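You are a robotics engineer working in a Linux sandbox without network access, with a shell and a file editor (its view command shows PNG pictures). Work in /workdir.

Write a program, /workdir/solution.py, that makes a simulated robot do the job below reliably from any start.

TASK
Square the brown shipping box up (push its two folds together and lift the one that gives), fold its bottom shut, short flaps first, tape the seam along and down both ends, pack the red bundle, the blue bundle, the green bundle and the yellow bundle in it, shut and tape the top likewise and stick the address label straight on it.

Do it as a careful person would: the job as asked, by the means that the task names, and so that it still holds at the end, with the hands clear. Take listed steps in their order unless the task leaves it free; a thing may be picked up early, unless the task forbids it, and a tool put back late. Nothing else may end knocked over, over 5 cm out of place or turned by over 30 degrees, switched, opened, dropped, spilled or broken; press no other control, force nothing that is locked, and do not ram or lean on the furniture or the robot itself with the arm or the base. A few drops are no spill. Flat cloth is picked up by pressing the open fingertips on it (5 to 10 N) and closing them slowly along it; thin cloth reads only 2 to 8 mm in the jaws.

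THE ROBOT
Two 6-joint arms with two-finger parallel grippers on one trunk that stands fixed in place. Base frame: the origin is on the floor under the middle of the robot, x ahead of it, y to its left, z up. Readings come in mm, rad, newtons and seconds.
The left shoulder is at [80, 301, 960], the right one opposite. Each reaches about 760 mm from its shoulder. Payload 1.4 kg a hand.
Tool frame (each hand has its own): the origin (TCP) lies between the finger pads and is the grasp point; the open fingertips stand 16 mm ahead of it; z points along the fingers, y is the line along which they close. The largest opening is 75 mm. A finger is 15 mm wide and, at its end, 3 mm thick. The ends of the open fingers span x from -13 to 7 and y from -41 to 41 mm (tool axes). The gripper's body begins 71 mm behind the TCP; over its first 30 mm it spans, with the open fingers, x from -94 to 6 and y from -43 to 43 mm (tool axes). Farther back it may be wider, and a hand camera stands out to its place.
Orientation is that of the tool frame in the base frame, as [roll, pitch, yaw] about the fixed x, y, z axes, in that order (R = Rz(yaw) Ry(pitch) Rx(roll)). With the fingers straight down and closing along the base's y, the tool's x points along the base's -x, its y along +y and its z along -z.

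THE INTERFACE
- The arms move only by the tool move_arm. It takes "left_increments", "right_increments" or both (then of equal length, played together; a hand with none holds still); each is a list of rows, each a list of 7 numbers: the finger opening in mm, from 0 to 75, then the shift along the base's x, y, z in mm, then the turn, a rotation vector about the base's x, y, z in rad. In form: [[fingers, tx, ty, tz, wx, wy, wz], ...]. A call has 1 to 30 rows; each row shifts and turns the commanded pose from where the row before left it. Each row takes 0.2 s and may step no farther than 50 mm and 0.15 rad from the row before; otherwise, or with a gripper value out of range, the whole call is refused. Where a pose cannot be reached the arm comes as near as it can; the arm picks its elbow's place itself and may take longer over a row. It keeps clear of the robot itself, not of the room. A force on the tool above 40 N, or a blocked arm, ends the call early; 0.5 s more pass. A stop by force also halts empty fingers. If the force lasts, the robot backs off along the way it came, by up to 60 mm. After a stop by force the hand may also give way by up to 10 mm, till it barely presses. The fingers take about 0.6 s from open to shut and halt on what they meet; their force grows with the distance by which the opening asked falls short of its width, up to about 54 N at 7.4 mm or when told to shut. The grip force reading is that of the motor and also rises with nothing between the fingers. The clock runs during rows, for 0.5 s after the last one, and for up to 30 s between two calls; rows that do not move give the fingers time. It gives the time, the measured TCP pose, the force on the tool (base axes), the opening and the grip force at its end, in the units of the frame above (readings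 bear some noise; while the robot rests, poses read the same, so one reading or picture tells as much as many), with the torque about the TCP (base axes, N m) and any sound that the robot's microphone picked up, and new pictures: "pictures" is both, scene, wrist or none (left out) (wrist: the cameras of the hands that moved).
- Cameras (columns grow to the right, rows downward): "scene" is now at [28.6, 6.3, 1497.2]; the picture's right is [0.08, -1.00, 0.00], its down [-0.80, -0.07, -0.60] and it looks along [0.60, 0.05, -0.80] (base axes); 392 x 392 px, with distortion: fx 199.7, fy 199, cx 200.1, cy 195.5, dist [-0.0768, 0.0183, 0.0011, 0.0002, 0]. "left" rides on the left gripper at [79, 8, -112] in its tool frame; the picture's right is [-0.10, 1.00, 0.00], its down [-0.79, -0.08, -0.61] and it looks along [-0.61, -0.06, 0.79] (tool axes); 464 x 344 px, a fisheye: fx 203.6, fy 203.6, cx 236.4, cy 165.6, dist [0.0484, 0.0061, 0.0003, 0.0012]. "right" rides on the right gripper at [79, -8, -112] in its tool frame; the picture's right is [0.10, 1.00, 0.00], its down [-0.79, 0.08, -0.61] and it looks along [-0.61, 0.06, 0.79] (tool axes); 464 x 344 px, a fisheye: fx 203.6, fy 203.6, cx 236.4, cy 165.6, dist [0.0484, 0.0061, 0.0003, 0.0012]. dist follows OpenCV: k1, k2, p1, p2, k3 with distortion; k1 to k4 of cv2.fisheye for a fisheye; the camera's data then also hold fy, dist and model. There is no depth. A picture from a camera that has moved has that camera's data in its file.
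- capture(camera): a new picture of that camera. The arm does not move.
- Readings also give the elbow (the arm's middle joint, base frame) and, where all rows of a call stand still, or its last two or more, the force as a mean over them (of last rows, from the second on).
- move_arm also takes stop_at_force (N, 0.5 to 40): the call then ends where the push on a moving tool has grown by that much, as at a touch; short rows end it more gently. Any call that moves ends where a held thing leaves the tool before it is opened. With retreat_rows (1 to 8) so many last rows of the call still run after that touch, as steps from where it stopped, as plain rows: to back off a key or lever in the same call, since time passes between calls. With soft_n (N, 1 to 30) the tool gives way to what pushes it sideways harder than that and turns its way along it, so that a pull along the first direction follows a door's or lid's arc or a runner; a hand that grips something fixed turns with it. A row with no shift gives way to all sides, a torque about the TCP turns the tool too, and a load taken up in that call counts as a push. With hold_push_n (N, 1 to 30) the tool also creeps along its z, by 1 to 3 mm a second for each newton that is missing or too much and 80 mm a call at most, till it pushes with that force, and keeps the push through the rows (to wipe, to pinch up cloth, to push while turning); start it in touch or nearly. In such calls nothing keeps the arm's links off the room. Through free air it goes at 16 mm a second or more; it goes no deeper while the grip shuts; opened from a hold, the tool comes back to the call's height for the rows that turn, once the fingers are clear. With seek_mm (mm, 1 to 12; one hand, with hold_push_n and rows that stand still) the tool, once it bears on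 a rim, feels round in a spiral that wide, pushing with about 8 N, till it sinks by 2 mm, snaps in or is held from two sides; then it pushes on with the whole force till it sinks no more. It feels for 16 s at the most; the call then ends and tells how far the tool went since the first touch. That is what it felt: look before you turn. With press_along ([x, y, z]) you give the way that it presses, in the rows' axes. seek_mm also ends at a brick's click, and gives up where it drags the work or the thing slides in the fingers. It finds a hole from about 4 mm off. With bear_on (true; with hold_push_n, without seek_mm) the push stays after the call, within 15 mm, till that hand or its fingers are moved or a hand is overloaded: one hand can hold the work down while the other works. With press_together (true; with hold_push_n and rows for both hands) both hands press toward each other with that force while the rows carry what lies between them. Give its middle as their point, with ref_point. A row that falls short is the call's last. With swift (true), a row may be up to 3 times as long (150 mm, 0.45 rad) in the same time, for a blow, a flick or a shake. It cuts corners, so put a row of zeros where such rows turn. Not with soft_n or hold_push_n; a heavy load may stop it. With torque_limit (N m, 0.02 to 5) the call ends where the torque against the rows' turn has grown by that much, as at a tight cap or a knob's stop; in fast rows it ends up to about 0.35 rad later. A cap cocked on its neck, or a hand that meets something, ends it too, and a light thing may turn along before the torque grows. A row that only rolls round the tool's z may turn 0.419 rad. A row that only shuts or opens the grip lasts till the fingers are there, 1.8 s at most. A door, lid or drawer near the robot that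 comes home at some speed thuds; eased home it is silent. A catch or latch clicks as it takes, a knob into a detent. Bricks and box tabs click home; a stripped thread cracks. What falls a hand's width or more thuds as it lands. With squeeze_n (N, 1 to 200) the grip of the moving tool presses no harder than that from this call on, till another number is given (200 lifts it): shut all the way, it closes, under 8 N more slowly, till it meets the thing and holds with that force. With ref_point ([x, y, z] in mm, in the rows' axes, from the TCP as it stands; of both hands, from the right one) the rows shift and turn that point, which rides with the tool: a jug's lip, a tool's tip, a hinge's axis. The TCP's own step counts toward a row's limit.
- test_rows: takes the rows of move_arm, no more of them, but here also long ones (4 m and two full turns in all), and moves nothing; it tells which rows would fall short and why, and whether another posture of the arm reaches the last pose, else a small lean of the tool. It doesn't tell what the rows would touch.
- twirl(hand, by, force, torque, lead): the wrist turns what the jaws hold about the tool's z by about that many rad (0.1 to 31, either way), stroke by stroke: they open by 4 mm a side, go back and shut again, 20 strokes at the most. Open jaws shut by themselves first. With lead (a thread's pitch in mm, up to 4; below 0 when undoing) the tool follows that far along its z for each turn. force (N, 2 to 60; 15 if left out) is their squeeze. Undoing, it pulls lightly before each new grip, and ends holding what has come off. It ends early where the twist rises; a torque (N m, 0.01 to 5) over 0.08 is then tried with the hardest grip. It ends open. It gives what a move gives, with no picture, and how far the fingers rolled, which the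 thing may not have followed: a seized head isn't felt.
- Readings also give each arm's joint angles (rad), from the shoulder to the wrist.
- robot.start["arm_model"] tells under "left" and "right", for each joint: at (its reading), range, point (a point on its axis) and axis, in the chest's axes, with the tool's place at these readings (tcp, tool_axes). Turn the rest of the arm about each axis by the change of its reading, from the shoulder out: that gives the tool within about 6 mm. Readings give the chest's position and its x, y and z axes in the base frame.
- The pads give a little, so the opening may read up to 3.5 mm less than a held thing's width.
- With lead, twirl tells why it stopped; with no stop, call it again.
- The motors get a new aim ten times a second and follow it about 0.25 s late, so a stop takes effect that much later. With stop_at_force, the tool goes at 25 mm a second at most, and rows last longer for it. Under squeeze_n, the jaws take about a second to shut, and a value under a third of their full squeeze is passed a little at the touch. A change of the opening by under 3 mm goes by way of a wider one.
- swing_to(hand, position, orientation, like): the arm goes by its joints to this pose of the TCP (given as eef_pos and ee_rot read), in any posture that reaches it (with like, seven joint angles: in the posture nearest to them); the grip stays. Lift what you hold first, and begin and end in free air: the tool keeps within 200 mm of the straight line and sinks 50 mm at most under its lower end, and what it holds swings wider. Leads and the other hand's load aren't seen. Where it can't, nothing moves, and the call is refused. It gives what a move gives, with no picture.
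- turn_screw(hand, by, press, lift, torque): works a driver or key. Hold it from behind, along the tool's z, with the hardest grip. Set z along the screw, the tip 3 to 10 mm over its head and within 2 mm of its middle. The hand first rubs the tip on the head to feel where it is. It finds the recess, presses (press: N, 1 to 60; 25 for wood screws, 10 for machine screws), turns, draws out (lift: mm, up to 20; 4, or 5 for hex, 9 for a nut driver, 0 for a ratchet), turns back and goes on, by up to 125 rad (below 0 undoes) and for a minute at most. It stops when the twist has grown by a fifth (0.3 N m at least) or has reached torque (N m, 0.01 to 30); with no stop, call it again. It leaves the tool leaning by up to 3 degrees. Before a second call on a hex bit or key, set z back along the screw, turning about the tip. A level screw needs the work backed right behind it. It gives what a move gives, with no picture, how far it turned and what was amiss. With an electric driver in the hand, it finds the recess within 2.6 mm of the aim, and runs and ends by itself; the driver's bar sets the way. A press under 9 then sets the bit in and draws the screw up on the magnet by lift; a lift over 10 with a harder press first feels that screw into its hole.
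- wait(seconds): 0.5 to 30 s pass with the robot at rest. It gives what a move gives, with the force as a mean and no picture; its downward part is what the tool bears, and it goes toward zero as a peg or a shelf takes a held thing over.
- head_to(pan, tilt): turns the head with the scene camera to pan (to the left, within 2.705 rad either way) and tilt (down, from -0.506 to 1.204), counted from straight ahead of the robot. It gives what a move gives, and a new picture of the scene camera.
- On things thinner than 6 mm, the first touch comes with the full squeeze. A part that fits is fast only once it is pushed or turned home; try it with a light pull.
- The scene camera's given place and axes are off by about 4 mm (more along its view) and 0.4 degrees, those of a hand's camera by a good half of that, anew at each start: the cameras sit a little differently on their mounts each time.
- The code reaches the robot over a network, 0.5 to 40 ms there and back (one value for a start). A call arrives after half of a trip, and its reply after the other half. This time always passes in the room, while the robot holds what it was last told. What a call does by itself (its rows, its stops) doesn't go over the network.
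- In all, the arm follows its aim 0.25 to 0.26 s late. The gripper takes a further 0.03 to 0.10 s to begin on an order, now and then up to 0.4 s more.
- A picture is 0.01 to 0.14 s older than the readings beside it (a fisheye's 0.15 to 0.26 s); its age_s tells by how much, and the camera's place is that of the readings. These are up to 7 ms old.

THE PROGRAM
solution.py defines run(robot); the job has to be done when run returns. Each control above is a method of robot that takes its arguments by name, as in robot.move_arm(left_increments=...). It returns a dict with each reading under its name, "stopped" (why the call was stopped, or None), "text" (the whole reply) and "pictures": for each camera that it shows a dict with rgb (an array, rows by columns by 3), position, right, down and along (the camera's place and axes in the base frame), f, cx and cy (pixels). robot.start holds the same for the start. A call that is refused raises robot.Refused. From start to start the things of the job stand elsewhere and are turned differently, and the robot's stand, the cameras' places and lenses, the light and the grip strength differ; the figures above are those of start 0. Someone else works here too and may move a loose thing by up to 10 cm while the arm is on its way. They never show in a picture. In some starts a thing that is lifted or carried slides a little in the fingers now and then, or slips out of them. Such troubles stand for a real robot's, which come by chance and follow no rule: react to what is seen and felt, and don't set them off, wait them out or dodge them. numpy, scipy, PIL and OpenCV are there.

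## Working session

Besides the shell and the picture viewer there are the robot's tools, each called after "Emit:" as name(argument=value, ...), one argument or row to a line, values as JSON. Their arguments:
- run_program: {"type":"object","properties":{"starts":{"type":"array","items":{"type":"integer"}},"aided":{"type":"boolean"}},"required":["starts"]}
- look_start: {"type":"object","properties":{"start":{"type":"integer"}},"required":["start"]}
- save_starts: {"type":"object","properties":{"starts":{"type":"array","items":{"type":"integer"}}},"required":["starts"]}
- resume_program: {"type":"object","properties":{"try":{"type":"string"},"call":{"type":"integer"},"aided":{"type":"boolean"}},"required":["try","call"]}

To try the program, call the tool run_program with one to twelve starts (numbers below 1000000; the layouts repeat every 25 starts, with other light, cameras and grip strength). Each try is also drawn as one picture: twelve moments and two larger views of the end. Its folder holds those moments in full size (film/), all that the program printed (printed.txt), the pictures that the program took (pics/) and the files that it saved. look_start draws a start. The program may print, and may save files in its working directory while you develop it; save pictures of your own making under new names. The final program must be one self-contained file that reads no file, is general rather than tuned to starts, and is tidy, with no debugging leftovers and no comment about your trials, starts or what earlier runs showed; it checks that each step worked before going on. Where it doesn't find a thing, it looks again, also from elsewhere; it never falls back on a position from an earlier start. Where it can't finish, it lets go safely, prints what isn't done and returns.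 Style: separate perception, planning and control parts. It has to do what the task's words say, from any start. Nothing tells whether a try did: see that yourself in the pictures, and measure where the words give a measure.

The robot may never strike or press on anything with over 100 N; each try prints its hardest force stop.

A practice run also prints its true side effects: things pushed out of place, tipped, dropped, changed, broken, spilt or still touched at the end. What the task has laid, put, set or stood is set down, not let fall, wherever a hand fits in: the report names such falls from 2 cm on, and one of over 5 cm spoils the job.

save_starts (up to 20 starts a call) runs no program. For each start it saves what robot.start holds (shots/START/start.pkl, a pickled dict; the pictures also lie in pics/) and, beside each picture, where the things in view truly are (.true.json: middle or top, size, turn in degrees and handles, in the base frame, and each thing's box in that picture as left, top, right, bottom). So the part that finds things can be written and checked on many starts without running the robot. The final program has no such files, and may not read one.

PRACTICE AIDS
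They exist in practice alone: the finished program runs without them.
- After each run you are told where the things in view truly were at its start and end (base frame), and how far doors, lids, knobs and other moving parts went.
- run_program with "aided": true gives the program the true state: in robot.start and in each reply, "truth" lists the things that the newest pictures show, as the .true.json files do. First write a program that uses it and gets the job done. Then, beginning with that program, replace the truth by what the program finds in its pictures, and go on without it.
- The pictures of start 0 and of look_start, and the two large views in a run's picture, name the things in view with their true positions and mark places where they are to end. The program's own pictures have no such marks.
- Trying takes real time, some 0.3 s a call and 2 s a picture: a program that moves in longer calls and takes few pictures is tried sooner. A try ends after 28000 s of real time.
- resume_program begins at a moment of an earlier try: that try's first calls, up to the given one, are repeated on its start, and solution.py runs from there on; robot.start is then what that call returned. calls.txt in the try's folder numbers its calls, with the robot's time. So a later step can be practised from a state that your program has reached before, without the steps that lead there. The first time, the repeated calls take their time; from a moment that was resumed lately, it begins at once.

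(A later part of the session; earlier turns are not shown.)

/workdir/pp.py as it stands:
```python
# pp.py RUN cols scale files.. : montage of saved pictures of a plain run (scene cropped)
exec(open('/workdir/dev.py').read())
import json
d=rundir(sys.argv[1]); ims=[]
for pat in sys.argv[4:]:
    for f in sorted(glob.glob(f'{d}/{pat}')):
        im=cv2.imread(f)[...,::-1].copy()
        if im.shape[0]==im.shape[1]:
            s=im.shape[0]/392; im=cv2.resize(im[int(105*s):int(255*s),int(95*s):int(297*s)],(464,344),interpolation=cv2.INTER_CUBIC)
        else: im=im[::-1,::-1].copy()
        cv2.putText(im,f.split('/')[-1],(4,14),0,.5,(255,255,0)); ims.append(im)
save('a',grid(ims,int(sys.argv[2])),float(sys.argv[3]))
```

```bash
cd /workdir && pkill -f fake.py; cat src/g0_handling.py
```

```text
# ============================================================================
# Control: looking, grasping and recovering
# ============================================================================
class Handler:
    """What all steps of the job share."""
    GRIPPED = {"gun": (22, (110, 10, 0), 4.0), **{c: (44, (0, 0, 0), 0.8) for c in BUNDLES}}   # width, middle, weight

    def __init__(self, robot):
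        self.scene = Scene()
        self.rig, self.eyes = Rig(robot, self.scene), Eyes(self.scene)
        self.arms = self.left, self.right = self.rig.left, self.rig.right
        self.plan = Planner(self.left, self.right, self.scene)

    def attempt(self, step, *args, tries=4):
        """Do a step; if it goes wrong, let go and begin it anew from what is seen."""
        for remaining in reversed(range(tries)):
            try:
                self.seek_fallen_gun()
                return step(*args)
            except Trouble as trouble:
                if not remaining or isinstance(trouble, Spoilt):
                    raise
                print(f"Trying again: {trouble}.")
                self.let_go()

    def let_go(self):
        """Stop pushing, back off, and set down whatever is still held."""
        rig = self.rig
        for arm in self.arms:
            if arm.load and arm.width < self.GRIPPED[arm.thing][0] / 2:
                arm.carry(None)
            arm.grip = arm.grip if arm.thing else max(arm.grip, min(arm.width + 14, OPEN))
        with suppress(Trouble):
            rig.press({arm: EASE for arm in self.arms}, rest=3)
        with suppress(Trouble):
            rig.move({arm: self.plan.way_out(arm) for arm in self.arms}, step=15)
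        for arm in 3 * self.arms:
            if arm.load:
                with suppress(Trouble):
                    self.set_aside(arm)
        with suppress(Trouble):
            self.park(*(arm for arm in self.arms if not arm.thing))

    def park(self, *arms):
        self.rig.travel({arm: self.plan.parked(arm) for arm in arms})

    def views(self, *arms, show_held=False):
        return [self.rig.view(camera, show_held) for camera in ("scene", *(arm.name for arm in arms))]

    def locate(self, name, *arms):
        """Find a thing with the scene camera and these arms' cameras. If need be, look from elsewhere, and tell so."""
        rig = self.rig
        if name == "box":       # the hands' cameras are too close to it to be of much use
            sighting = self.eyes.find(name, self.views())
            if sighting and sighting.shown > 0.4:
                return True
        if self.eyes.find(name, self.views(*arms)):
            return True
        self.park(*(arm for arm in self.arms if arm.idle))
        (arm, lookouts), found = self.plan.lookouts(name), self.eyes.find(name, self.views())
        for lookout in lookouts if arm.idle else ():
            with suppress(NoRoom):
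                if not found:
                    rig.travel({arm: lookout})
                    found = self.eyes.find(name, self.views(arm))
                    self.park(arm)
        for pan in (0.45 * arm.side, -0.45 * arm.side):
            if not found:
                rig.turn_head(pan)
                found = self.eyes.find(name, self.views())
                rig.turn_head(0.0)
        if not found:
            raise Trouble(f"the {NAMES[name]} isn't to be seen")
        return False

    def seek_fallen_gun(self):
        """If the gun has left the hand other than flat on the table, see from two sides which way up it is."""
        if self.scene.gun_stance is None and not self.right.thing:
            self.right.grip = OPEN
            self.park(*self.arms)
            views = self.views()
            self.eyes.find_fallen_gun(views)
            self.rig.travel({self.right: self.plan.GUN_LOOKOUT})
            self.eyes.find_fallen_gun([*views, self.rig.view("right")])

    def approach(self, name, planning, *args):
        """Bring the hands close to a thing, and look again from there: it may have been moved meanwhile."""
        self.locate(name)
        stayed = False
        for _ in range(4):
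            plan, before = planning(*args), self.scene.frame(name)
            self.hover(plan, before)
            if stayed:      # it lies where it did, but didn't show from here
                self.eyes.find(name, self.views(*plan.arms))
            hovering = stayed or self.locate(name, *plan.arms)
            now = self.scene.frame(name)
            stayed = near(before, now, 18, 0.12)
            if hovering and stayed:
                plan = planning(*args)
                if not all(near(t.arm.goal, t.at(now, 1), 45, 0.3) for t in plan.touches):
                    self.hover(plan, now)
                self.reach(plan, now, 1)
                self.rig.settle(*plan.arms)
                return plan
        raise Trouble(f"the {NAMES[name]} doesn't stay where it was seen")

    def hover(self, plan, frame):
        goals = {arm: self.plan.parked(arm) for arm in self.arms if arm.idle}
        for touch in plan.touches:
            if touch.arm.load:
                raise Trouble(f"the {NAMES[touch.arm.thing]} hasn't been set down")
            goals[touch.arm], touch.arm.grip = touch.at(frame, 1), touch.width
        self.rig.travel(goals)

    def reach(self, plan, frame, off=0.0, step=15, rest=0):
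        for touch in plan.touches:
            touch.arm.grip = touch.width
        self.rig.move({t.arm: t.at(frame, off) for t in plan.touches}, step, rest)

    def follow(self, plan, step=15):
        self.rig.move({t.arm: [t.at(frame) for frame in plan.way] for t in plan.touches}, step, rest=2)

    def pick(self, name, planning, *args):
        plan = self.approach(name, planning, *args)
        (touch,), (arm,), frame, stance = plan.touches, plan.arms, self.scene.frame(name), self.scene.gun_stance
        self.reach(plan, frame, rest=1)
        for rounds, leeway in ((0, 18), (1, 12), (1, 12)):
            self.rig.settle(arm, within=3, rounds=rounds)
            if arm.pose[2, 3] > arm.goal[2, 3] + leeway:
                raise Trouble(f"the fingers came down on top of the {NAMES[name]}")
        if name in BUNDLES and not self.eyes.stays(name, self.rig.view(arm.name)):
            raise Trouble(f"the {NAMES[name]} no longer lies between the jaws")
        self.rig.jaws({arm: SHUT}, rows=5)
        width, middle, weight = self.GRIPPED[name]
        if not width * 0.7 < arm.width < width + touch.thicker:
            raise Trouble(f"the jaws shut to {arm.width:.0f} mm on the {NAMES[name]}")
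        arm.carry(name, inv(self.scene.stance(name)) @ touch.local, (middle, weight))
        self.scene.take(name)
        self.rig.move({arm: [shifted(touch.at(frame), EZ * 20), touch.at(frame, 1)]}, 15)
        if name == "gun" and ((arm.pose - arm.goal) @ inv(arm.grasp) @ (*ROLLER, 1))[2] > 6:
            self.rig.move({arm: (touch.at(frame), -4 * EZ)}, 12, rest=1)        # the hand rode high: it bore too little
            self.release(arm, touch.width)
            self.scene.places[name], self.scene.gun_stance = frame, stance
            raise Trouble("the tape gun slid in the jaws")
        return plan

    def check_grasp(self, arm):
        grasp = self.eyes.grasp(arm, self.views(arm, show_held=True))
        far, turn = gap(grasp, arm.grasp)
        arm.carry(arm.thing, grasp, self.GRIPPED[arm.thing][1:])
        if far > 30 or turn > 0.25:
            raise Trouble(f"the {NAMES[arm.thing]} has slid in the jaws")

    def put(self, plan):
        (arm,), (place,), touch = plan.arms, plan.way, plan.result
        name, flat = arm.thing, near(touch.local, arm.grasp, 1, 0.01)
        self.rig.travel({arm: touch.at(place, 1)})
        self.rig.settle(arm)
        spare = apply(touch.at(place), hand_outline(OPEN))[:, 2].min() - TABLE
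        self.rig.move({arm: [shifted(touch.at(place), EZ * up) for up in (20, max(-1, 3 - spare))]}, 12, rest=1)
        self.release(arm, arm.width + 16 if flat else touch.width)
        self.scene.put(name, place)
        if name == "gun" and flat:
            self.scene.gun_stance = 0
        self.rig.move({arm: touch.at(place, 1)}, 20)

    def release(self, arm, width):
        arm.carry(None)
        self.rig.press({arm: EASE})
        self.rig.jaws({arm: width})

    def set_aside(self, arm):
        grasp = [(0, Touch(arm, arm.grasp, arm.width + 16))]
        places = self.plan.free_places(arm.thing, self.plan.work_zone())
        places += [(place, cost + 40) for place, cost in self.plan.free_places(arm.thing, [])]
        self.put(self.plan.move(arm.thing, places, grasp))

    def shift(self, name, zone, for_use=False):
        """Take a bundle or the gun out of the zone, or at least nearer."""
        try:
            plan = self.pick(name, lambda: self.plan.move(name, self.plan.free_places(name, zone, for_use)))
        except NoRoom:
            if self.plan.grasps(name):
                raise
            self.drag(name, self.approach(name, self.plan.rake, name, zone), 10 if name == "gun" else 5)
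        else:
            self.put(plan)

    def clear(self, zone, names):
        """Move these things out of the zone, as far as that can be done. Tell whether it is free."""
        shifts = dict.fromkeys(names, 0)
        while True:
            self.park(*self.arms)
            view = self.views()
            blocking = [n for n in names if self.eyes.find(n, view) and self.plan.in_the_way(n, zone) and shifts[n] < 3]
            for name in sorted(blocking, key=shifts.get):
                with suppress(NoRoom):
                    self.shift(name, zone)
                    shifts[name] += 1
                    break
            else:
                return not blocking

    def drag(self, name, plan, newtons):
        """Press on a thing and slide it over the table."""
        frame = self.scene.frame(name)
        self.reach(plan, frame, step=12)
        for arm in plan.arms:
            arm.push_point = NAIL
        self.rig.press({arm: -EZ * newtons for arm in plan.arms}, rest=2)
        ahead = {t.arm: (t.at(plan.way[-1]) - t.at(frame))[:3, 3] for t in plan.touches}
        self.rig.press({arm: newtons * (0.3 * way / max(np.linalg.norm(way), 20) - EZ)
                        for arm, way in ahead.items()}, rest=0)
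        self.follow(plan, 12)
        self.rig.press({arm: -EZ * newtons for arm in plan.arms})
        self.rig.press({arm: EASE for arm in plan.arms})
        self.scene.put(name, plan.way[-1])
        self.rig.move({t.arm: [shifted(t.arm.goal, EZ * 15), t.at(plan.way[-1], 1)] for t in plan.touches}, 15)
```

```bash
cd /workdir && cat src/g1_job.py
```

```text
# ============================================================================
# Control: the steps of the job
# ============================================================================
class Job(Handler):
    def __init__(self, robot):
        super().__init__(robot)
        self.loose, self.gun_home, self.label_spot = ["gun", *BUNDLES], None, None
        self.lane = self.steering = 0.0     # how far left of the seam the roller should run, and its correction

    def steps(self):
        def shutting(end):
            return [(f"folding the {end} shut", self.fold_flaps), (f"taping the {end}", self.tape)]

        return [("looking the table over", self.survey),
                ("making room", self.make_room),
                ("squaring the box up", self.square),
                ("standing the box bottom up", self.stand_up),
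                *shutting("bottom"),
                ("turning the box over", self.turn_over),
                *((f"packing the {NAMES[name]}", self.pack, name) for name in BUNDLES),
                *shutting("top"),
                ("sticking the label on", self.label),
                ("putting the tape gun back", self.put_gun_back)]

    def survey(self):
        """Find everything, and calibrate the arms on the flat box and the instruction card."""
        rig, scene = self.rig, self.scene
        self.park(*self.arms)
        rig.turn_head(0.0)
        views = self.views()
        self.eyes.survey(views[0])
        for name in NAMES:
            if not self.eyes.find(name, views):
                self.locate(name)
        for goals in self.plan.vantage_points():
            with suppress(NoRoom):
                rig.travel(goals)
                views += [rig.view(hand) for hand in HANDS]
        self.park(*self.arms)
        calibration = Calibration(rig.arms, views, scene.box.foot, scene.places["leaflet"])
        if np.median(calibration.agreement) < 0.6 or calibration.agreement[0] < 0.5:
            raise Trouble("the cameras' views of the box don't agree")
        rig.adopt(calibration)
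        foot, scene.places["leaflet"] = calibration.things(calibration.values)
        scene.put("box", foot)
        views = self.views()
        scene.places["table"] = find_table(views[0])
        for name in NAMES:
            self.eyes.find(name, views)
        self.eyes.lit_card, self.gun_home = self.eyes.brightness(views[0], scene.box), scene.frame("gun")

    def make_room(self):
        """Clear the things from around the flat box, and slide it to where both hands reach it well."""
        self.locate("box")
        foot = self.plan.squaring_place()
        for zone in self.plan.squaring_zones(foot):
            if self.clear(zone, self.loose):
                break
        for remaining in reversed(range(4)):
            if near(self.scene.box.foot, foot, 16, 0.07):
                return
            if not remaining:
                raise Trouble("the flat box doesn't slide")
            self.drag("box", self.approach("box", self.plan.slide, foot), 7)
            self.scene.box = self.scene.box.changed(shear=min(self.scene.box.shear, 10))    # the hands flatten it
            self.locate("box", *self.arms)

    def square(self):
        """Push the folds together, lift the right one, and bend the walls past square so that they stay there."""
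        if self.scene.box.shear > Carton.FLAT:
            if self.is_square():
                return
            self.make_room()
        plan = self.approach("box", self.plan.squaring)
        box, flat = self.scene.box, self.scene.box.raised(Carton.FLAT)
        self.left.push_point, self.right.push_point = TIP, FOLD_FINGER - 8 * EZ
        self.reach(plan, box.foot, 0.15, rest=1)
        self.rig.settle(*self.arms)
        self.reach(plan, box.foot, step=8)
        if box.shear < 27:
            self.scene.box = flat.raised(15)
            self.open_folds(flat)
        self.overbend(flat)
        if not self.is_square():
            raise Trouble("the box doesn't stay square")

    def is_square(self):
        return 72 < self.eyes.shear(self.views(), [self.scene.box.raised(angle) for angle in (85, 50, 15)]) < 120

    def open_folds(self, flat):
        """The creases give only to a hard push. It has to ease as they do, or the box would snap open."""
        pressing, easing = [(2, 0), (2, 28)], [(15, 17), (22, 11), (32, 7), (45, 4)]        # shear, push
        for giving in (7, 11):
            straining = [(min(shear, giving), 28) for shear in np.arange(3.3, giving + 8, 1.3)]
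            for stage, step in ((pressing, 5), (straining + easing, 7)):
                self.rig.move({self.left: [bracing(flat, n) for _, n in stage],
                               self.right: [lifting(flat, *stop) for stop in stage]}, step, rest=3)
            if self.eyes.shear(self.views(), [flat.raised(angle) for angle in (10, 40)]) > 27:
                return
            self.rig.move({self.right: [lifting(flat, angle, 4) for angle in (30, 15, 2)]}, 12)
        self.scene.box = flat
        raise Trouble("the box doesn't open")

    def overbend(self, flat):
        rig, left, right = self.rig, self.left, self.right
        rising = [lifting(flat, angle, 2) for angle in range(54, 100, 9) if angle > self.scene.box.shear]
        rig.move({left: bracing(flat, 2), right: [*rising, lifting(flat, 100, 1, 3)]}, 12)
        rig.withdraw(left, *np.array([(-10, 45, 50), (-60, 190, 150)]) @ flat.foot[:3, :3].T)
        rig.move({right: [lifting(flat, angle, 1, 2) for angle in range(105, 136, 5)]}, 12)
        rig.wait(4)
        easing_off = zip(range(130, 79, -10), (8, 12, 12, 15, 26, 45))
        rig.move({right: [lifting(flat, angle, up=up) for angle, up in easing_off]}, 10)
        rig.withdraw(right, (-50, -120, 20))

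    def stand_up(self):
        if not self.scene.box.upright:
            self.clear(self.plan.work_zone() + self.plan.turning_zone(self.scene.box.foot), self.loose)
            self.quarter_turn([(self.plan.folding_place @ pose(R=rz(90)), -8), *self.plan.feet(9)])

    def true_up(self):
        """With both ends open the box skews easily, and would then collapse. A squeeze by open hands sets it square."""
        scene, place, across = self.scene, self.plan.folding_place, pose(R=rz(90))
        self.locate("box")
        for remaining in reversed(range(4)):
            skew = self.eyes.shear(self.views(), [scene.box.settled().changed(shear=a) for a in (90, 76, 104)]) - 90
            if not remaining or abs(skew) < 5 and near(scene.box.foot, place, 25, 0.08):
                break
            scene.box = scene.box.changed(foot=scene.box.foot @ across, stance=rz(-90))
            with suppress(NoRoom):
                self.tip(0, [(place @ across, 0)])
        scene.box = scene.box.changed(shear=90.0)

    def turn_over(self):
        """Two quarter turns bring the taped bottom down."""
        feet = self.plan.feet(0)
        self.clear(self.plan.work_zone() + self.plan.turning_zone(feet[0][0]), self.loose)
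        while self.scene.box.lower != Carton.SHUT:
            if abs(self.scene.box.yaw) > 10:
                self.tip(0, feet)
            self.quarter_turn(feet)

    def quarter_turn(self, feet):
        with suppress(NoRoom):
            return self.tip(90, feet)
        self.tip(0, self.plan.turning_feet(feet))
        self.tip(90, feet)

    def tip(self, angle, feet):
        """Squeeze the box between the hands, turn it and set it down."""
        plan = self.approach("box", self.plan.turn, angle, feet)
        before = self.scene.box
        self.reach(plan, before.foot, step=7)
        for arm in self.arms:
            arm.push_point = NAIL
        for way in ([before.foot], plan.way):
            self.rig.move({t.arm: [(t.at(frame), -7.5 * t.arm.side * frame[:3, 1]) for frame in way]
                           for t in plan.touches}, 13, rest=2)
        self.rig.press({arm: EASE for arm in self.arms}, rest=2)
        self.scene.box = plan.result
        self.reach(plan, plan.way[-1], 1)
        if angle and not self.eyes.turned(self.views()[0], plan.result, before.changed(foot=feet[0][0])):
            raise Trouble("the box didn't turn with the hands")

    def bring_box(self, feet, leeway=(32, 0.15)):
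        """See to it that the upright box stands near the first of the feet, or at least on one of them."""
        self.locate("box")
        if not near(self.scene.box.foot, feet[0][0], *leeway):
            if self.scene.box.upper == Carton.SHUT:
                self.tip(0, feet)
            else:
                self.swing(feet[0][0])

    def swing(self, foot, *bends):
        """Pinch a flap, bend it to one of these angles, if any, and turn the box by it."""
        rig, left, right = self.rig, self.left, self.right
        plan = self.approach("box", self.plan.swing, foot, bends)
        box = self.scene.box
        self.reach(plan, box.foot, rest=1)
        rig.jaws({left: SHUT}, rows=4)
        if not 1 < left.width < 8:
            raise Trouble(f"the jaws shut to {left.width:.0f} mm on the flap")
        self.scene.box = plan.result.changed(foot=blend(box.foot, foot, 0.5))
        if bends:
            rig.move({left: plan.way[1:5]}, 12, rest=6)
            rig.wait(3)     # the crease sets
        if right.push.any():
            rig.withdraw(right, *np.array([(20, 0, 40), (150, 0, 50)]) @ box.foot[:3, :3].T)
        rig.move({left: plan.way[5:-1]}, 20, rest=2)
        self.scene.box = plan.result
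        rig.jaws({left: plan.touches[0].width})
        rig.move({left: plan.way[-1]}, 20)

    def stroke(self, plan, arm, angles, newtons):
        """The stops that take a hand with its flap through angles, pushing so hard at each."""
        box, (k, posing) = self.scene.box, plan.result[arm]
        arm.push_point = RIGHT_NAIL if arm.grip else NAIL
        return [(box.foot @ posing(a), -n * (box.foot @ box.flap(k, a))[:3, 0])
                for a, n in np.broadcast(angles, newtons)]

    def fold(self, plan, strokes, step=12, rest=2):
        self.rig.move({arm: self.stroke(plan, arm, *strokes[arm]) for arm in plan.arms if arm in strokes},
                      step, rest=rest)

    def on_flap(self, arm, k):
        """At what angle the fingertips stand about a flap's hinge, and how far from it."""
        out, _, up = apply(inv(self.scene.box.foot @ self.scene.box.flap(k, 0)) @ arm.pose, arm.push_point)
        return deg(math.atan2(-out, up)), math.hypot(out, up)

    def note_flap(self, k, angle):
        self.scene.box = self.scene.box.bent(k, angle)

    def fold_flaps(self):
        """A long flap jams on short ones that spring up, so it is tucked over them while a hand keeps them down."""
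        along = self.plan.taping_feet
        if self.scene.packed and self.scene.box.upper == Carton.OPEN:
            with suppress(NoRoom):      # the box has stood on this flap; leaning in, it would block the short ones
                self.swing(self.scene.box.foot, -14)
        if self.scene.box.upper[2] < 34:
            self.fold_short_flaps()
            self.swing(along[0][0], 72, 69, 66, 62)
        self.bring_box(along, (45, 0.2))
        self.fold_long_flaps()

    def fold_short_flaps(self):
        """Crease the short flaps as far as the contents allow. The right hand stays on its flap."""
        left, right = self.arms
        if self.scene.box.upper == self.scene.box.lower == Carton.OPEN:
            self.true_up()
        self.bring_box([(self.plan.folding_place, 0)], (32, 0.1))
        limit, firmly = (103, 7) if self.scene.packed else (152, 3.5)
        jobs = {right: (0, -8, limit)} if self.scene.box.upper[2] else {left: (1, -8, 152), right: (0, -8, limit)}
        plan = self.approach("box", self.plan.flaps, jobs)
        for k in (0, 1):
            self.note_flap(k, 88)
        angles = np.arange(2, 153, 10)
        newtons = np.interp(angles, (0, 55), (0, 3.5))
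        self.fold(plan, {left: (angles, newtons),
                         right: (np.minimum(angles, limit), np.where(angles > limit, firmly, newtons))})
        self.rig.wait(4)
        short = [arm for arm, (k, *_) in jobs.items() if self.on_flap(arm, k)[0] < (88, 132)[k]]
        angles = np.arange(140, 50, -12)
        self.fold(plan, {left: (angles, 0), right: (np.clip(angles, 100, limit), firmly / 2)}, 15, 0)
        if short:
            raise Trouble(f"the {short[0].name} short flap doesn't fold far enough")

    def fold_long_flaps(self):
        """Crease the long flaps in turn. The left hand stays astride its edge, so the right can't shove the box."""
        rig, left, right, rests = self.rig, self.left, self.right, self.scene.box.upper
        plan = self.approach("box", self.plan.flaps, {left: (2, rests[2] - 8, 90), right: (3, rests[3] - 8, 90)})
        self.fold(plan, {left: ([rests[2]], 0), right: ([rests[3]], 0)}, rest=0)
        self.fold(plan, {left: (np.linspace(rests[2], 90, 8), np.linspace(1, 8, 8))})
        self.check_long_flap(left, 2)
        stops = self.stroke(plan, right, np.linspace(rests[3], 90, 12), [3, *np.linspace(5, 8, 11)])
        astride = self.stroke(plan, left, [90], 0)[0][0]
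        rig.move({left: (astride, -11 * EZ)})
        rig.move({right: stops, left: [(astride, push * (-0.8, -0.8, 0) - 11 * EZ) for _, push in stops]}, 12, rest=2)
        self.check_long_flap(right, 3)
        rig.wait(3)
        self.fold(plan, dict.fromkeys(self.arms, (range(90, 20, -10), (4, 2, 1, 0, 0, 0, 0))), 15, 0)

    def check_long_flap(self, arm, k):
        self.locate("box")
        angle, radius = self.on_flap(arm, k)
        if abs(angle - 90) > 19 or not 35 < radius < 92:
            self.note_flap(k, 0.8 * self.scene.box.upper[k])
            for arm in self.arms:
                self.rig.withdraw(arm, self.scene.box.foot[:3, :3] @ (0, 70 * arm.side, 60))
            raise Trouble("a long flap jams")
        self.note_flap(k, Carton.AJAR[k])

    def lay_gun_flat(self):
        """Turn a fallen gun back onto its side plate."""
        for _ in range(5):
            self.seek_fallen_gun()
            if self.scene.gun_stance == 0:
                return
            self.shift("gun", [])
        raise Trouble("the tape gun can't be laid the right way up")

    def take_gun(self):
        """Take the gun the way round that taping needs; turn it on the table first if that is out of reach."""
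        self.lay_gun_flat()
        for zone in (self.plan.work_zone(), [], []):
            with suppress(NoRoom):
                return self.pick("gun", self.plan.take_gun)
            with suppress(NoRoom):
                self.shift("gun", zone, for_use=True)
        return self.pick("gun", self.plan.take_gun)

    def hold_down(self, plan, newtons):
        self.left.push_point = NAIL
        touch, foot = plan.touches[0], self.scene.box.foot
        ajar = self.scene.box.upper != Carton.SHUT
        self.rig.move({self.left: [touch.at(foot, 0.65), (touch.at(foot, 0.35), -EZ * 6 * ajar),
                                   (touch.at(foot), -EZ * 10 * ajar), (touch.at(foot), -EZ * newtons)]},
                      8, rest=2)
        self.scene.box = self.scene.box.changed(upper=Carton.SHUT)

    def roll(self, *stops, step=7):
        """Take the roller through stops (along the seam, height, tilt, push along, push down); tell what was heard."""
        box, arm = self.scene.box, self.right
        self.rig.heard, arm.push_point = "", apply(inv(arm.grasp), ROLLER)
        lane = box.foot @ pose(EY * (self.lane + self.steering))
        self.rig.move({arm: [(lane @ rolling(box, *stop) @ arm.grasp, -ahead * lane[:3, 0] - down * EZ)
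                             for *stop, ahead, down in stops]}, step, rest=2)
        return self.rig.heard

    def lay(self, along_seam, tilt):
        """Roll on along the lid. If the tape isn't heard coming off the roll, press harder and to either side."""
        arm, lane = self.right, self.lane
        for self.lane, push in ((lane, 9), (lane + 7, 10), (lane - 7, 11), (lane, 11)):
            heard = self.roll((along_seam, 12, tilt, 0, push))
            if "snap" in heard:
                raise Trouble("the tape parted too early")
            astray = apply(inv(self.scene.box.foot) @ arm.pose @ inv(arm.grasp), ROLLER)[1] - self.lane
            self.steering -= np.clip(0.7 * astray, -5, 5)
            if "rip" in heard:
                return

    def tape(self):
        """Lay one strip up the far end, along the seam and down the near end."""
        if self.seam_is_taped():
            return
        self.bring_box(self.plan.taping_feet, (32, 0.15) if self.plan.can_tape() else (5, 0.03))
        if not self.right.thing:
            self.take_gun()
        self.start_strip()
        self.finish_strip()
        self.park(self.left)
        self.set_aside(self.right)
        if not self.seam_is_taped():
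            raise Trouble("the tape doesn't cover the whole seam")

    def seam_is_taped(self):
        """Whether it is, all along. Even a bit of tape at its far end keeps the flaps shut."""
        self.scene.box = self.scene.box.changed(upper=Carton.AJAR)
        self.park(*self.arms)
        self.scene.box = self.scene.box.changed(upper=Carton.SHUT)
        self.locate("box")
        taped = self.eyes.tape(self.views()[0], self.scene.box)
        if not taped[1:4].all():
            self.scene.box = self.scene.box.changed(upper=Carton.AJAR)
        return taped.mean() > 0.9 and taped[-1]

    def start_strip(self):
        """While the left hand holds the flaps down, roll up the far end and a short way along the seam."""
        rig, right = self.rig, self.right
        waiting = shifted(rolling(self.scene.box, -168, 20, 78), (0, -60, 0))
        rig.travel({right: self.scene.box.foot @ waiting @ right.grasp})
        self.hold_down(self.approach("box", self.plan.hold), 17)
        self.locate("box", self.left)
        self.check_grasp(right)
        self.lane = self.steering = 0
        self.roll((-165, 10, 87, 0, 0), (-160, -46, 87, 0, 0), step=20)
        rig.settle(right)
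        for self.lane, height, push in ((1, -46, 6.5), (1, -38, 7.5), (-11, -40, 7.5), (13, -40, 7.5)):
            if "rip" in self.roll((-148, height, 87, 0, 0), (-136, height, 87, 0, 0), (-136, height, 87, push, 0)):
                break
        else:
            raise Trouble("the tape doesn't take hold on the box's end")
        self.roll((-136, -17, 87, 6.5, 0), (-136, -16, 87, 0, 0))
        self.steering = 7
        self.roll((-140, -4, 85, 0, 0), (-140, 30, 70, 0, 0), (-110, 32, 58, 0, 0), (-110, 20, 55, 0, 0),
                  (-110, 12, 55, 0, 1), (-110, 12, 55, 0, 9), step=12)
        self.lay(-64, 55)
        self.roll((-68, 12, 55, 0, 3))

    def finish_strip(self):
        """The left hand makes way and holds the box beside the seam; roll on, down the near end, and part the tape."""
        rig, left, foot = self.rig, self.left, self.scene.box.foot
        beside = self.plan.hold(beside=True)
        rig.move({left: [(shifted(left.goal, foot[:3, :3] @ way), -EZ * newtons)
                         for way, newtons in (((-8, 0, 0), 3), ((-45, 15, 8), 0), ((-55, 120, 35), 0))]}, 20)
        left.grip = beside.touches[0].width
        rig.travel({left: beside.touches[0].at(foot, 1)})
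        self.hold_down(beside, 10)
        for along_seam, tilt in ((0, 50), (55, 46), (110, 42)):
            self.lay(along_seam, tilt)
        self.steering *= 0.4
        self.roll((116, 14, 40, 0, 2), (135, 14, 40, 0, 0), (155, 10, 40, 0, 0), (150, -14, 40, 0, 0))
        rig.press({left: -17 * EZ})
        self.roll((136, -14, 40, 0, 0), (136, -14, 40, -7, 0))
        for self.lane, push in ((self.lane, 7), (self.lane + 8, 8.5), (self.lane - 8, 8.5)):
            if "rip" in self.roll((136, -56, 40, -push, 0)):
                break
        else:
            raise Trouble("the tape doesn't stick to the box's near end")
        self.roll((136, -56, 40, 0, 0))
        rig.move({self.right: self.plan.parting()}, 15)
        rig.withdraw(left, (0, 40, 60))

    def gun_is_back(self, *arms):
        self.locate("gun", *arms)
        return near(self.scene.frame("gun"), self.gun_home, 40, 0.25)

    def put_gun_back(self):
        self.lay_gun_flat()
        self.park(*self.arms)
        if self.gun_is_back():
            return
        self.locate("box")
        if not self.plan.gun_returns(self.gun_home):
            self.tip(0, self.plan.feet(0, aside=70))
        plan = self.pick("gun", lambda: self.plan.move("gun", self.plan.gun_returns(self.gun_home)))
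        self.put(plan)
        if not self.gun_is_back(self.right):
            raise Trouble("the tape gun isn't back in its place")
        self.park(*self.arms)

    def lay_ready(self, name):
        """Shift a bundle to where it can be taken for packing. If it is hemmed in, first shift what lies nearest."""
        zone = [Block(self.plan.packing_place, (290, 240, 400))]
        with suppress(NoRoom):
            return self.shift(name, zone, for_use=True)
        for neighbour in self.plan.neighbours(name):
            with suppress(NoRoom):
                if neighbour == "box":
                    self.swing(self.plan.feet(0, aside=-25)[0][0])
                else:
                    self.shift(neighbour, zone + [Drum(self.scene.frame(name), (260, 260, 200))])
                return self.shift(name, zone, for_use=True)
        raise Trouble(f"the {NAMES[name]} is out of the hand's reach")

    def pack(self, name):
        self.park(*self.arms)
        if self.scene.knows(name) or not self.slipped_in(name):
            self.take_bundle(name)
            self.lower_bundle(name)
        self.loose.remove(name)

    def slipped_in(self, name):
        """Whether a bundle that was lost on the way lies in the box."""
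        self.locate("box")
        with suppress(NoRoom):
            self.rig.travel({self.left: self.plan.peering()})
            self.eyes.packed(name, self.rig.view("left"))
        self.park(self.left)
        return name in self.scene.packed

    def take_bundle(self, name):
        for _ in range(6):
            self.bring_box([(self.plan.packing_place, 0)])
            with suppress(NoRoom):
                return self.pick(name, self.plan.take_for_packing, name)
            self.lay_ready(name)
        raise Trouble(f"the {NAMES[name]} can't be taken so that it fits into the box")

    def lower_bundle(self, name):
        rig, arm = self.rig, self.left
        rig.travel({arm: self.scene.box.foot @ choose(self.plan.lowering(arm.grasp), "lower the bundle")[0]})
        self.locate("box", arm)
        way = [self.scene.box.foot @ T for T in choose(self.plan.lowering(arm.grasp), "lower the bundle")]
        rig.move({arm: way[0]})
        rig.settle(arm)
        rig.move({arm: way[1:-1]}, 20, rest=1)
        rig.settle(arm, rounds=1)
        rig.move({arm: shifted(way[-1], -EZ)}, 10, rest=2)
        place = arm.pose @ inv(arm.grasp)
        self.release(arm, arm.width + 10)
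        rig.move({arm: way[-2::-1]}, 20, rest=1)
        if not self.eyes.packed(name, rig.view(arm.name), pose(place[:3, 3], rz(bearing(place[:3, 0])))):
            raise Trouble(f"the {NAMES[name]} doesn't show in the box")

    def label(self):
        """Peel the label off its feeder and stick it on one half of the lid, along the seam."""
        if not self.label_spot:
            if not self.right.thing:
                self.peel()
            self.stick()
        self.press_label(*self.label_spot)
        self.locate("box")
        wanted = self.scene.box.foot @ self.scene.box.lid @ pose(EY * self.label_spot[0])
        seen = self.eyes.label(self.views(), wanted)
        if seen is None or gap(seen, wanted)[0] > 40:
            self.label_spot = None
            raise Trouble("the label doesn't show on the lid")
        if gap(seen, wanted)[1] > rad(10):
            raise Spoilt("the label isn't straight")

    def peel(self):
        rig, arm = self.rig, self.right
        self.park(*self.arms)
        self.locate("box")
        for _ in range(3):
            if not self.plan.label_plans(self.scene.box, next(self.plan.peelings("gun"))):
                self.tip(0, self.plan.label_feet())
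                self.locate("box")
        round_feeder = [Drum(self.scene.frame("feeder"), (420, 420, 200))]
        for remedy in (self.put_gun_back, partial(self.shift, "gun", round_feeder)):
            if not self.plan.label_plans(self.scene.box, next(self.plan.peelings())):
                with suppress(NoRoom):
                    remedy()
        plan = self.approach("feeder", self.plan.take_label)
        self.reach(plan, self.scene.frame("feeder"), step=8, rest=1)
        rig.settle(arm)
        rise, arm.grip = 0.3 * (arm.grip - 30), 26      # so that the upper finger doesn't come down on the feeder
        rig.move({arm: shifted(arm.goal, EZ * rise)}, rest=2)
        rig.jaws({arm: SHUT}, rows=5)
        rig.move({arm: [shifted(arm.goal, EZ * up) for up in (8, 50, 110)]}, 7)
        arm.carry("label", plan.result)
        if not self.eyes.label_taken(self.views(arm)):
            arm.carry(None)
            raise Trouble("the label is still on its feeder")

    def stick(self):
        """Lay the label's far end on the lid, and hold it there while the jaws slide off."""
        rig, left, right, box, grasp = self.rig, self.left, self.right, self.scene.box, self.right.grasp
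        side, slope, turn = best_few(self.plan.sticking(box, grasp), 1, -np.inf)[0][1]
        rig.travel({right: laying(box, side, slope, 110) @ grasp,
                    left: self.plan.smoothing(30, side + 120, turn).at(box.foot, 2)})
        self.locate("box", left)
        box = self.scene.box
        rig.move({right: laying(box, side, slope, 100) @ grasp})
        rig.settle(right)
        rig.move({right: [laying(box, side, slope, h) @ grasp for h in (70, 55, 40, 28, 15)]}, 5, rest=2)
        self.smooth(30, side, turn)
        right.carry(None)
        self.label_spot = side, turn
        rig.jaws({right: 8}, rows=4)
        for stop, step in zip(slipping_off(right.goal), (4, 10)):
            rig.move({right: stop}, step, rest=1)
        rig.withdraw(left, EZ * 40)

    def press_label(self, side, turn):
        self.park(*self.arms)
        self.rig.travel({self.left: self.plan.smoothing(0, side, turn).at(self.scene.box.foot, 1)})
        for x in (0, -32):
            self.smooth(x, side, turn)
        self.rig.withdraw(self.left, EZ * 50)
        self.park(self.left)

    def smooth(self, *spot):
        arm, touch, foot = self.left, self.plan.smoothing(*spot), self.scene.box.foot
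        arm.grip, arm.push_point = touch.width, NAIL
        self.rig.move({arm: [(arm.goal, EASE), shifted(arm.goal, EZ * 25 * arm.push.any()), touch.at(foot, 1)]}, 15)
        self.rig.move({arm: [touch.at(foot), (touch.at(foot), -9 * EZ)]}, 6, rest=4)


def run(robot):
    job = Job(robot)
    steps = job.steps()
    for k, (_, step, *args) in enumerate(steps):
        try:
            job.attempt(step, *args)
        except Exception as trouble:        # whatever it is, the hands must not stay on the work
            print(f"Giving up: {trouble}. Not done: {'; '.join(s[0] for s in steps[k:])}.")
            job.let_go()
            return
    print("The box is packed, taped and labelled.")
```

```bash
cd /workdir && ls runs | tail -14; ls runs/085_start211 | head; ls runs/085_start211/pics | sed -n 150,260p | tr '\n' ' '
```

```text
084_start197
084_start198
085_start199
085_start200
085_start201
085_start202
085_start204
085_start205
085_start209
085_start211
085_start215
085_start218
085_start219
085_start221
calls.txt
film
film.png
log.pkl
out.txt
pics
printed.txt
solution.py
247_scene.png 249_scene.json 249_scene.png 251_right.json 251_right.png 264_scene.json 264_scene.png 267_right.json 267_right.png 269_scene.json 269_scene.png 270_scene.json 270_scene.png 271_scene.json 271_scene.png 272_scene.json 272_scene.png 275_right.json 275_right.png 276_scene.json 276_scene.png 278_scene.json 278_scene.png 280_scene.json 280_scene.png 282_right.json 282_right.png 286_scene.json 286_scene.png 288_right.json 288_right.png 289_scene.json 289_scene.png 291_scene.json 291_scene.png 293_right.json 293_right.png 295_scene.json 295_scene.png 297_right.json 297_right.png 299_scene.json 299_scene.png 301_right.json 301_right.png 311_scene.json 311_scene.png 312_scene.json 312_scene.png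 314_scene.json 314_scene.png 316_right.json 316_right.png 326_scene.json 326_scene.png 327_scene.json 327_scene.png 329_scene.json 329_scene.png 331_right.json 331_right.png 340_scene.json 340_scene.png 342_scene.json 342_scene.png 344_scene.json 344_scene.png 346_right.json 346_right.png 348_scene.json 348_scene.png 350_scene.json 350_scene.png 352_right.json 352_right.png 354_scene.json 354_scene.png 356_right.json 356_right.png 358_scene.json 358_scene.png 360_right.json 360_right.png 370_scene.json 370_scene.png 372_scene.json 372_scene.png 373_scene.json 373_scene.png 375_scene.json 375_scene.png 377_right.json 377_right.png 381_scene.json 381_scene.png 382_scene.json 382_scene.png 383_scene.json 383_scene.png 384_scene.json 384_scene.png 386_scene.json 386_scene.png 394_scene.json 394_scene.png 395_scene.json 395_scene.png 397_scene.json 397_scene.png 399_right.json 399_right.png 
```

```bash
cd /workdir && cat src/e0_handling.py
```

```text
# ============================================================================
# Planning: moving things about on the table
# ============================================================================
class Touch:
    """A hand on a thing: its pose in the thing's frame, its opening, and its way off in the thing's axes."""

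    def __init__(self, arm, local, width, away=None, thicker=6):
        self.arm, self.local, self.width = arm, local, width
        self.thicker = thicker      # by how much the thing may be thicker here than where it is usually held
        self.away = 45 * EZ - 30 * local[:3, 2] if away is None else vec(*away)

    def at(self, frame, off=0.0):
        return frame @ shifted(self.local, off * self.away)

    def way_in(self, frame):
        return [self.at(frame, off) for off in (1, 0.6, 0.3, 0)]


class Plan:
    """The hands on a thing, and the frames through which they take it."""

    def __init__(self, touches, way=(), result=None):
        self.touches, self.way, self.result = list(touches), list(way), result
        self.arms = [t.arm for t in self.touches]


def footprint(parts, margin=0.0):
    return np.vstack([type(p)(p.place, 2 * p.half + (0, 2 * margin, 0)).filling(30) for p in parts if p.half[2]])


class TablePlanner:
    """Chooses grasps, and places for the flat box, the bundles and the tape gun."""
    FIXED = ("leaflet", "feeder")
    TAPING_GRASP = pose((40, 0, -6), ry(-10) @ rz(180) @ DOWN)      # the only way round that reaches the box's ends
    GUN_LOOKOUT = pose((370, -410, 1000), rz(35) @ ry(-15) @ DOWN)

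    def __init__(self, left, right, scene):
        self.left, self.right, self.scene = left, right, scene

    def arm_for(self, name):
        return self.left if name in BUNDLES else self.right

    def spot(self, x, y, margin):
        """A point on the table, taken a little nearer if the instruction card stands within the margin behind it."""
        edge = apply(self.scene.places["leaflet"], np.outer(np.linspace(-1, 1, 20), EY * LEAFLET.half))
        return vec(np.clip(edge[np.abs(edge[:, 1] - y) < 100, 0].min(initial=np.inf) - margin, x - 22, x), y, TABLE)

    @property
    def station(self):
        """Where the box is worked on."""
        return self.spot(np.clip(self.scene.places["table"][0, 3] + 120, 435, 470), 25, 170)

    @staticmethod
    def parked(arm):
        """Out of the scene camera's view."""
        return pose((200, 560 * arm.side, 1000), rz(50 * arm.side) @ DOWN)

    def vantage_points(self):
        """Tool poses from which both hand cameras see the flat box and the instruction card, in varied postures."""
        target = self.scene.box.foot[:3, 3] + (90, 0, 20)

        def looking(arm, x, y, z, roll):
            eye = vec(x, y * arm.side, z)
            return placed(eye, aim(target - eye, -EZ) @ rz(roll * arm.side) @ ry(18), (79, 0, -112))

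        cameras = [(450, 400, 930, 0), (450, 280, 1000, 45), (250, 250, 1000, 90),
                   (250, 100, 1000, -90), (250, -50, 1000, 0), (250, 250, 1000, -90)]
        return [{self.left: looking(self.left, *cameras[a]), self.right: looking(self.right, *cameras[b])}
                for a, b in ((2, 5), (1, 3), (0, 4), (4, 0), (3, 1), (5, 2))]

    def lookouts(self, name):
        """A hand, and poses from which its camera sees what the box may hide from the head."""
        arm = self.arm_for(name)
        return arm, [pose((x, y * arm.side, 960), rz(turn * arm.side) @ ry(-pitch) @ DOWN)
                     for x, y, turn, pitch in ((440, 320, -30, 10), (260, 400, 0, -10))]

    def way_out(self, arm):
        """A short straight way to more room."""
        T, things = arm.goal, self.scene.blocks()
        if Sweep(arm, [T], arm.grip, things, None).room() > 2 * ROOMY:
            return T
        ways = [60 * unit(up * EZ - back * T[:3, 2] + aside * arm.side * EY)
                for up, back, aside in ((1, 0, 0), (1, 1, 0), (0, 1, 0), (1, 0, 2), (1, 1, 1))]
        options = [(shifted(T, way), 0, [Sweep(arm, [shifted(T, way / 2), shifted(T, way)], arm.grip, things, None)])
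                   for way in ways]
        return best_few(options, 1, -np.inf)[0][1]

    def sweeps(self, arm, poses, width, *without, held=()):
        """The poses against the things, and against the table, which the hand may come closer to."""
        return [Sweep(arm, poses, width, self.scene.only("table"), allow=1.0, gain=4.0),
                Sweep(arm, poses, width, self.scene.blocks("table", *without), held)]

    def room_at(self, points, places, blocks):
        """For each place of a thing, how far its points stay from the blocks, and its middle from the table's rim."""
        points = apply(np.array(places), points)
        top = self.scene.only("table")[0]
        inside = -top.excess(apply(inv(top.place), points.mean(1)))[:, :2].max(1)
        return np.minimum(inside - 48, clearance(points, 0, blocks))

    def in_the_way(self, name, zone):
        return clearance(apply(self.scene.frame(name), footprint(self.scene.parts(name))), 0, zone) < 0

    def neighbours(self, name):
        """The box and the bundles that lie close to a bundle, the nearest first."""
        points = apply(self.scene.frame(name), footprint(PARTS[name]))
        gaps = {other: min(block.distance(points).min() for block in self.scene.only(other))
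                for other in ("box", *BUNDLES)
                if other != name and other not in self.scene.packed and self.scene.knows(other)}
        return [other for other in sorted(gaps, key=gaps.get) if gaps[other] < 150]

    def grasps(self, name, pitches=(0, 15, 30, 42, 50), offsets=(0, -25, -45), place=None):
        """The best ways (merit, touch) to take a bundle or the gun where it lies, or the best one at a given place."""
        def option(local, width, cost):
            touch = Touch(self.arm_for(name), local, width)
            return touch, cost, self.sweeps(touch.arm, touch.way_in(place), width, name)

        place, count = (self.scene.frame(name), 8) if place is None else (place, 1)
        if name == "gun":
            options = [option(pose((u, 0, -4), ry(-pitch) @ DOWN), width, 0.05 * (pitch - u - width))
                       for pitch, u, width in product(pitches, (30, 10), (55, 42)) if not self.scene.gun_stance]
            return best_few(options, count) or best_few(self.fallen_gun_grasps(pitches, place), 3 * count)
        return best_few((option(pose(R=rz(turn)) @ placed((u, 0, -8), ry(-pitch) @ DOWN, NAIL), width,
                                -0.1 * u - 0.5 * (width - 72))
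                         for turn, pitch, u, width in product((0, 180), pitches, offsets, (72, 60))), count)

    def fallen_gun_grasps(self, pitches, place):
        """Options for taking the gun by its handle from any side, or by its roll if it stands on edge."""
        arm, stance, gun = self.right, self.scene.stance("gun"), [part.at(place) for part in self.scene.parts("gun")]
        spots = [(EX * u, slant, abs(slant) / 5, 54) for u in (45, 10, -25) for slant in (0, -20, 20, -36, 36)]
        if abs(stance[2, 2]) < 0.5:
            spots.append((ROLL, 0, 32, OPEN))
        for (point, slant, short, width), turn, pitch in product(spots, (0, 180), pitches):
            axes = rz(turn) @ rx(slant) @ ry(-pitch) @ DOWN
            touch = Touch(arm, placed(apply(stance, point), axes, EZ * short), width, thicker=width - 34)
            way = touch.way_in(place)
            yield touch, 0.3 * abs(slant) - 0.04 * point[0], [
                *self.sweeps(arm, way, width, "gun"), Sweep(arm, way, width, gun, gain=3.0)]

    def taping_grasp(self):
        return Touch(self.right, self.TAPING_GRASP, 55, (-8, 0, 58))

    def take_gun(self):
        touch = self.taping_grasp()
        sweeps = self.sweeps(self.right, touch.way_in(self.scene.frame("gun")), touch.width, "gun")
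        return choose([(Plan([touch]), 0, sweeps)], "take the tape gun")

    def free_places(self, name, zone, for_use=False, without=()):
        """Places outside the zone, each with a cost that is low if the thing can be taken there for its use."""
        arm, height = (self.right, 29) if name == "gun" else (self.left, 17)
        radii, turns = ((range(230, 561, 25), (-112, -98, -85, -72, -35, 0, 35, 72, 85, 98, 112)) if name == "gun" else
                        (range(290, 511, 27), (-30, 0, 30, 150, 180, 210)))
        places = np.array([pose((*arm.chain.base[:2], TABLE + height), rz(way)) @ pose(EX * radius, rz(turn))
                           for radius in radii for way in np.arange(-70, 70, 1500 / radius) for turn in turns])
        back = Block(self.scene.places["table"] @ pose(EX * 620), (200, 1300, 200))     # other things may lie there
        things, points = [back, *self.scene.blocks(name, "table", *without)], footprint(PARTS[name])
        places = places[self.room_at(points[::9], places, things + zone) > -20]
        room = np.minimum(self.room_at(points, places, things) - 8, self.room_at(points, places, zone))
        if name == "gun":
            ways = places[:, None] @ np.array(self.taping_grasp().way_in(pose()))
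            spare = MM_PER_RAD * arm.chain.slack(arm.solve(ways, rough=True)).min(1)
            spare = np.minimum(spare, arm_clearance(arm, arm.solve(ways[:, -1]), things, 55, ()))
        else:
            spare = clearance(apply(places, footprint(PARTS[name], 18)), 0, things)
        costs = 12 * ramp(spare, 22, 8) + 20 * (spare < 8) + 6 * ramp(room, 20, 6)
        fit = (room > 6) & ((costs <= 20) | (not for_use))
        near_rim = ramp(self.room_at(points, places, []), 75, 10)       # should it slip, it would fall to the floor
        return list(zip(places[fit], (costs + 5 * near_rim)[fit]))

    def leavings(self, name, touch):
        """Ways to set a thing down: the touch, the parts in the hand that may jut out of its place, and a cost.

        If the hand can't lay the gun flat, it leaves it to tip over onto its side plate, or at least stands it on edge.
        """
        arm, grasp = touch.arm, inv(self.scene.stance(name)) @ touch.local
        body = apply(grasp, [point for point in hand_outline(OPEN) if point[2] < -30])
        if name != "gun" or body[:, 2].min() > -17:
            return [(Touch(arm, grasp, min(touch.width, 62)), (), 0)]
        held, width = [part.at(inv(grasp)) for part in PARTS[name]], min(touch.width + 10, OPEN)
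        stances = [(propped(lean, edge), cost)
                   for lean, cost in ((25, 0), (40, 3), (55, 8), (90, 60)) for edge in GUN_EDGES]
        return [(Touch(arm, stance @ grasp, width, 20 * EZ - 65 * (stance @ grasp)[:3, 2]), held, cost)
                for stance, cost in stances + [(GUN_STANCES[1], 120)] if apply(stance, body)[:, 2].min() > -17]

    def move(self, name, places, grasps=None):
        """Take a thing to one of the places (with their costs). The plan's result is the touch that leaves it there."""
        now = grasps[0][1].arm.goal if grasps else self.scene.frame(name)
        places = sorted(((place, cost + 0.01 * gap(now, place)[0]) for place, cost in places), key=lambda p: p[1])
        frames, things = np.reshape([place for place, _ in places], (-1, 4, 4)), self.scene.blocks("table", name)
        ways = [(touch, leaving, held, cost - merit) for merit, touch in grasps or self.grasps(name)
                for leaving, held, cost in self.leavings(name, touch)]
        options = []
        for touch, leaving, held, awkward in ways:
            reached = touch.arm.chain.slack(touch.arm.solve(frames @ leaving.local, rough=True)) > 0
            options += [(Plan([touch], [place], leaving), cost + awkward,
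                         [Sweep(touch.arm, leaving.way_in(place), leaving.width, things, held)])
                        for place, cost in list(compress(places, reached))[:min(250, 2000 // len(ways))]]
        return choose(options, f"move the {NAMES[name]}")

    def pressings(self, name, out):
        """Touches on top of a thing, with their costs. The axes `out`, in its frame, have x away from the shoulder."""
        arm, spots = self.arm_for(name), [(vec(u, 0, 17), abs(u) / 12) for u in (-48, -25, 0, 25, 48)]
        if name == "gun":
            stance = self.scene.stance(name)
            top = apply(stance, ROLL) + EZ * (55 - 28 * abs(stance[2, 2]))
            spots = [(top - out[:, 0] * nearer, nearer / 6) for nearer in (0, 30)]
        for pitch, (spot, odd) in product((12, 30, 38, 45), spots):
            yield (Touch(arm, placed(spot, out @ ry(-pitch) @ DOWN, NAIL), 24),
                   odd + np.interp(pitch, (12, GRIPPING, 45), (4, 0, 5)))
        if name in BUNDLES:     # on its side the hand reaches farther: one finger presses, one hangs before the rim
            body, ahead = PARTS[name][0], out[:, 0]
            for pitch, side, (spot, odd) in product((36, 42), (1, -1), spots[::2]):
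                to_rim = ((body.half + spot * np.sign(ahead)) / (np.abs(ahead) + 1e-6)).min()
                hanging, width = spot - out @ (to_rim + 6, 0, 28), 28 / math.sin(rad(pitch))
                local = placed(hanging, out @ ry(-pitch) @ DOWN @ rz(90 * side), (-3, -side * width / 2, 16))
                if body.distance(hanging) > 4:
                    yield Touch(arm, local, width), odd + 0.2 * pitch

    def rake(self, name, zone):
        """Press on a thing that can't be grasped where it lies, and draw it nearer and into line with the arm."""
        now, parts = self.scene.frame(name), self.scene.parts(name)
        arm, things = self.arm_for(name), self.scene.blocks(name, "table")
        out, turns = rz(bearing(now[:3, 3] - arm.chain.base)), [0] if name == "gun" else range(-50, 51, 25)
        ways, options = [], []
        for heading, far, turn in product((*range(-90, 91, 15), *range(120, 241, 30)), (40, 80, 120, 170), turns):
            way = between(now, nudged(now, *(out @ rz(heading) @ EX * -far)[:2], turn), 5)
            room = self.room_at(footprint(parts), way, things)
            if room[1:].min() > min(room[0] - 1, 8):
                reach = way[-1][:2, 3] - arm.chain.base[:2]
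                askew = abs(wrap(bearing(way[-1][:3, 0]) - bearing(reach), 180))
                beside = self.room_at(footprint(parts, 18), way[-1:], things + zone)[0]
                awkward = max(0, math.hypot(*reach) + 2 * askew - 570, 320 - math.hypot(*reach))
                ways.append((0.15 * awkward + 12 * ramp(beside, 15, -15) + 0.02 * far, way))
        touches = [(touch, odd) for touch, odd in self.pressings(name, now[:3, :3].T @ out)
                   if Sweep(arm, [touch.at(now)], touch.width).reach() > 0]
        for cost, way in sorted(ways, key=lambda w: w[0])[:50]:
            merit = max([-10, *(merit for merit, _ in self.grasps(name, (10, 30, 48), (0, -45), way[-1]))])
            for touch, odd in touches:
                poses = [touch.at(now, 1), *(touch.at(frame) for frame in way)]
                options.append((Plan([touch], way[1:]), cost + odd - merit, self.sweeps(arm, poses, touch.width, name)))
        return choose(options, f"draw the {NAMES[name]} nearer")
```

```bash
cd /workdir && python3 pp.py 085_start211 3 1.3 'pics/264_scene.png' 'pics/267_right.png' 'pics/282_right.png' 'pics/288_right.png' 'pics/301_right.png' 'pics/397_scene.png'; grep -n "gun" runs/085_start211/out.txt | tail -5 | cut -c1-400
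```

```text
124:    self.take_gun()
126:  File "solution.py", line 2485, in take_gun
127:    self.lay_gun_flat()
129:  File "solution.py", line 2480, in lay_gun_flat
130:    self.shift("gun", [])
```

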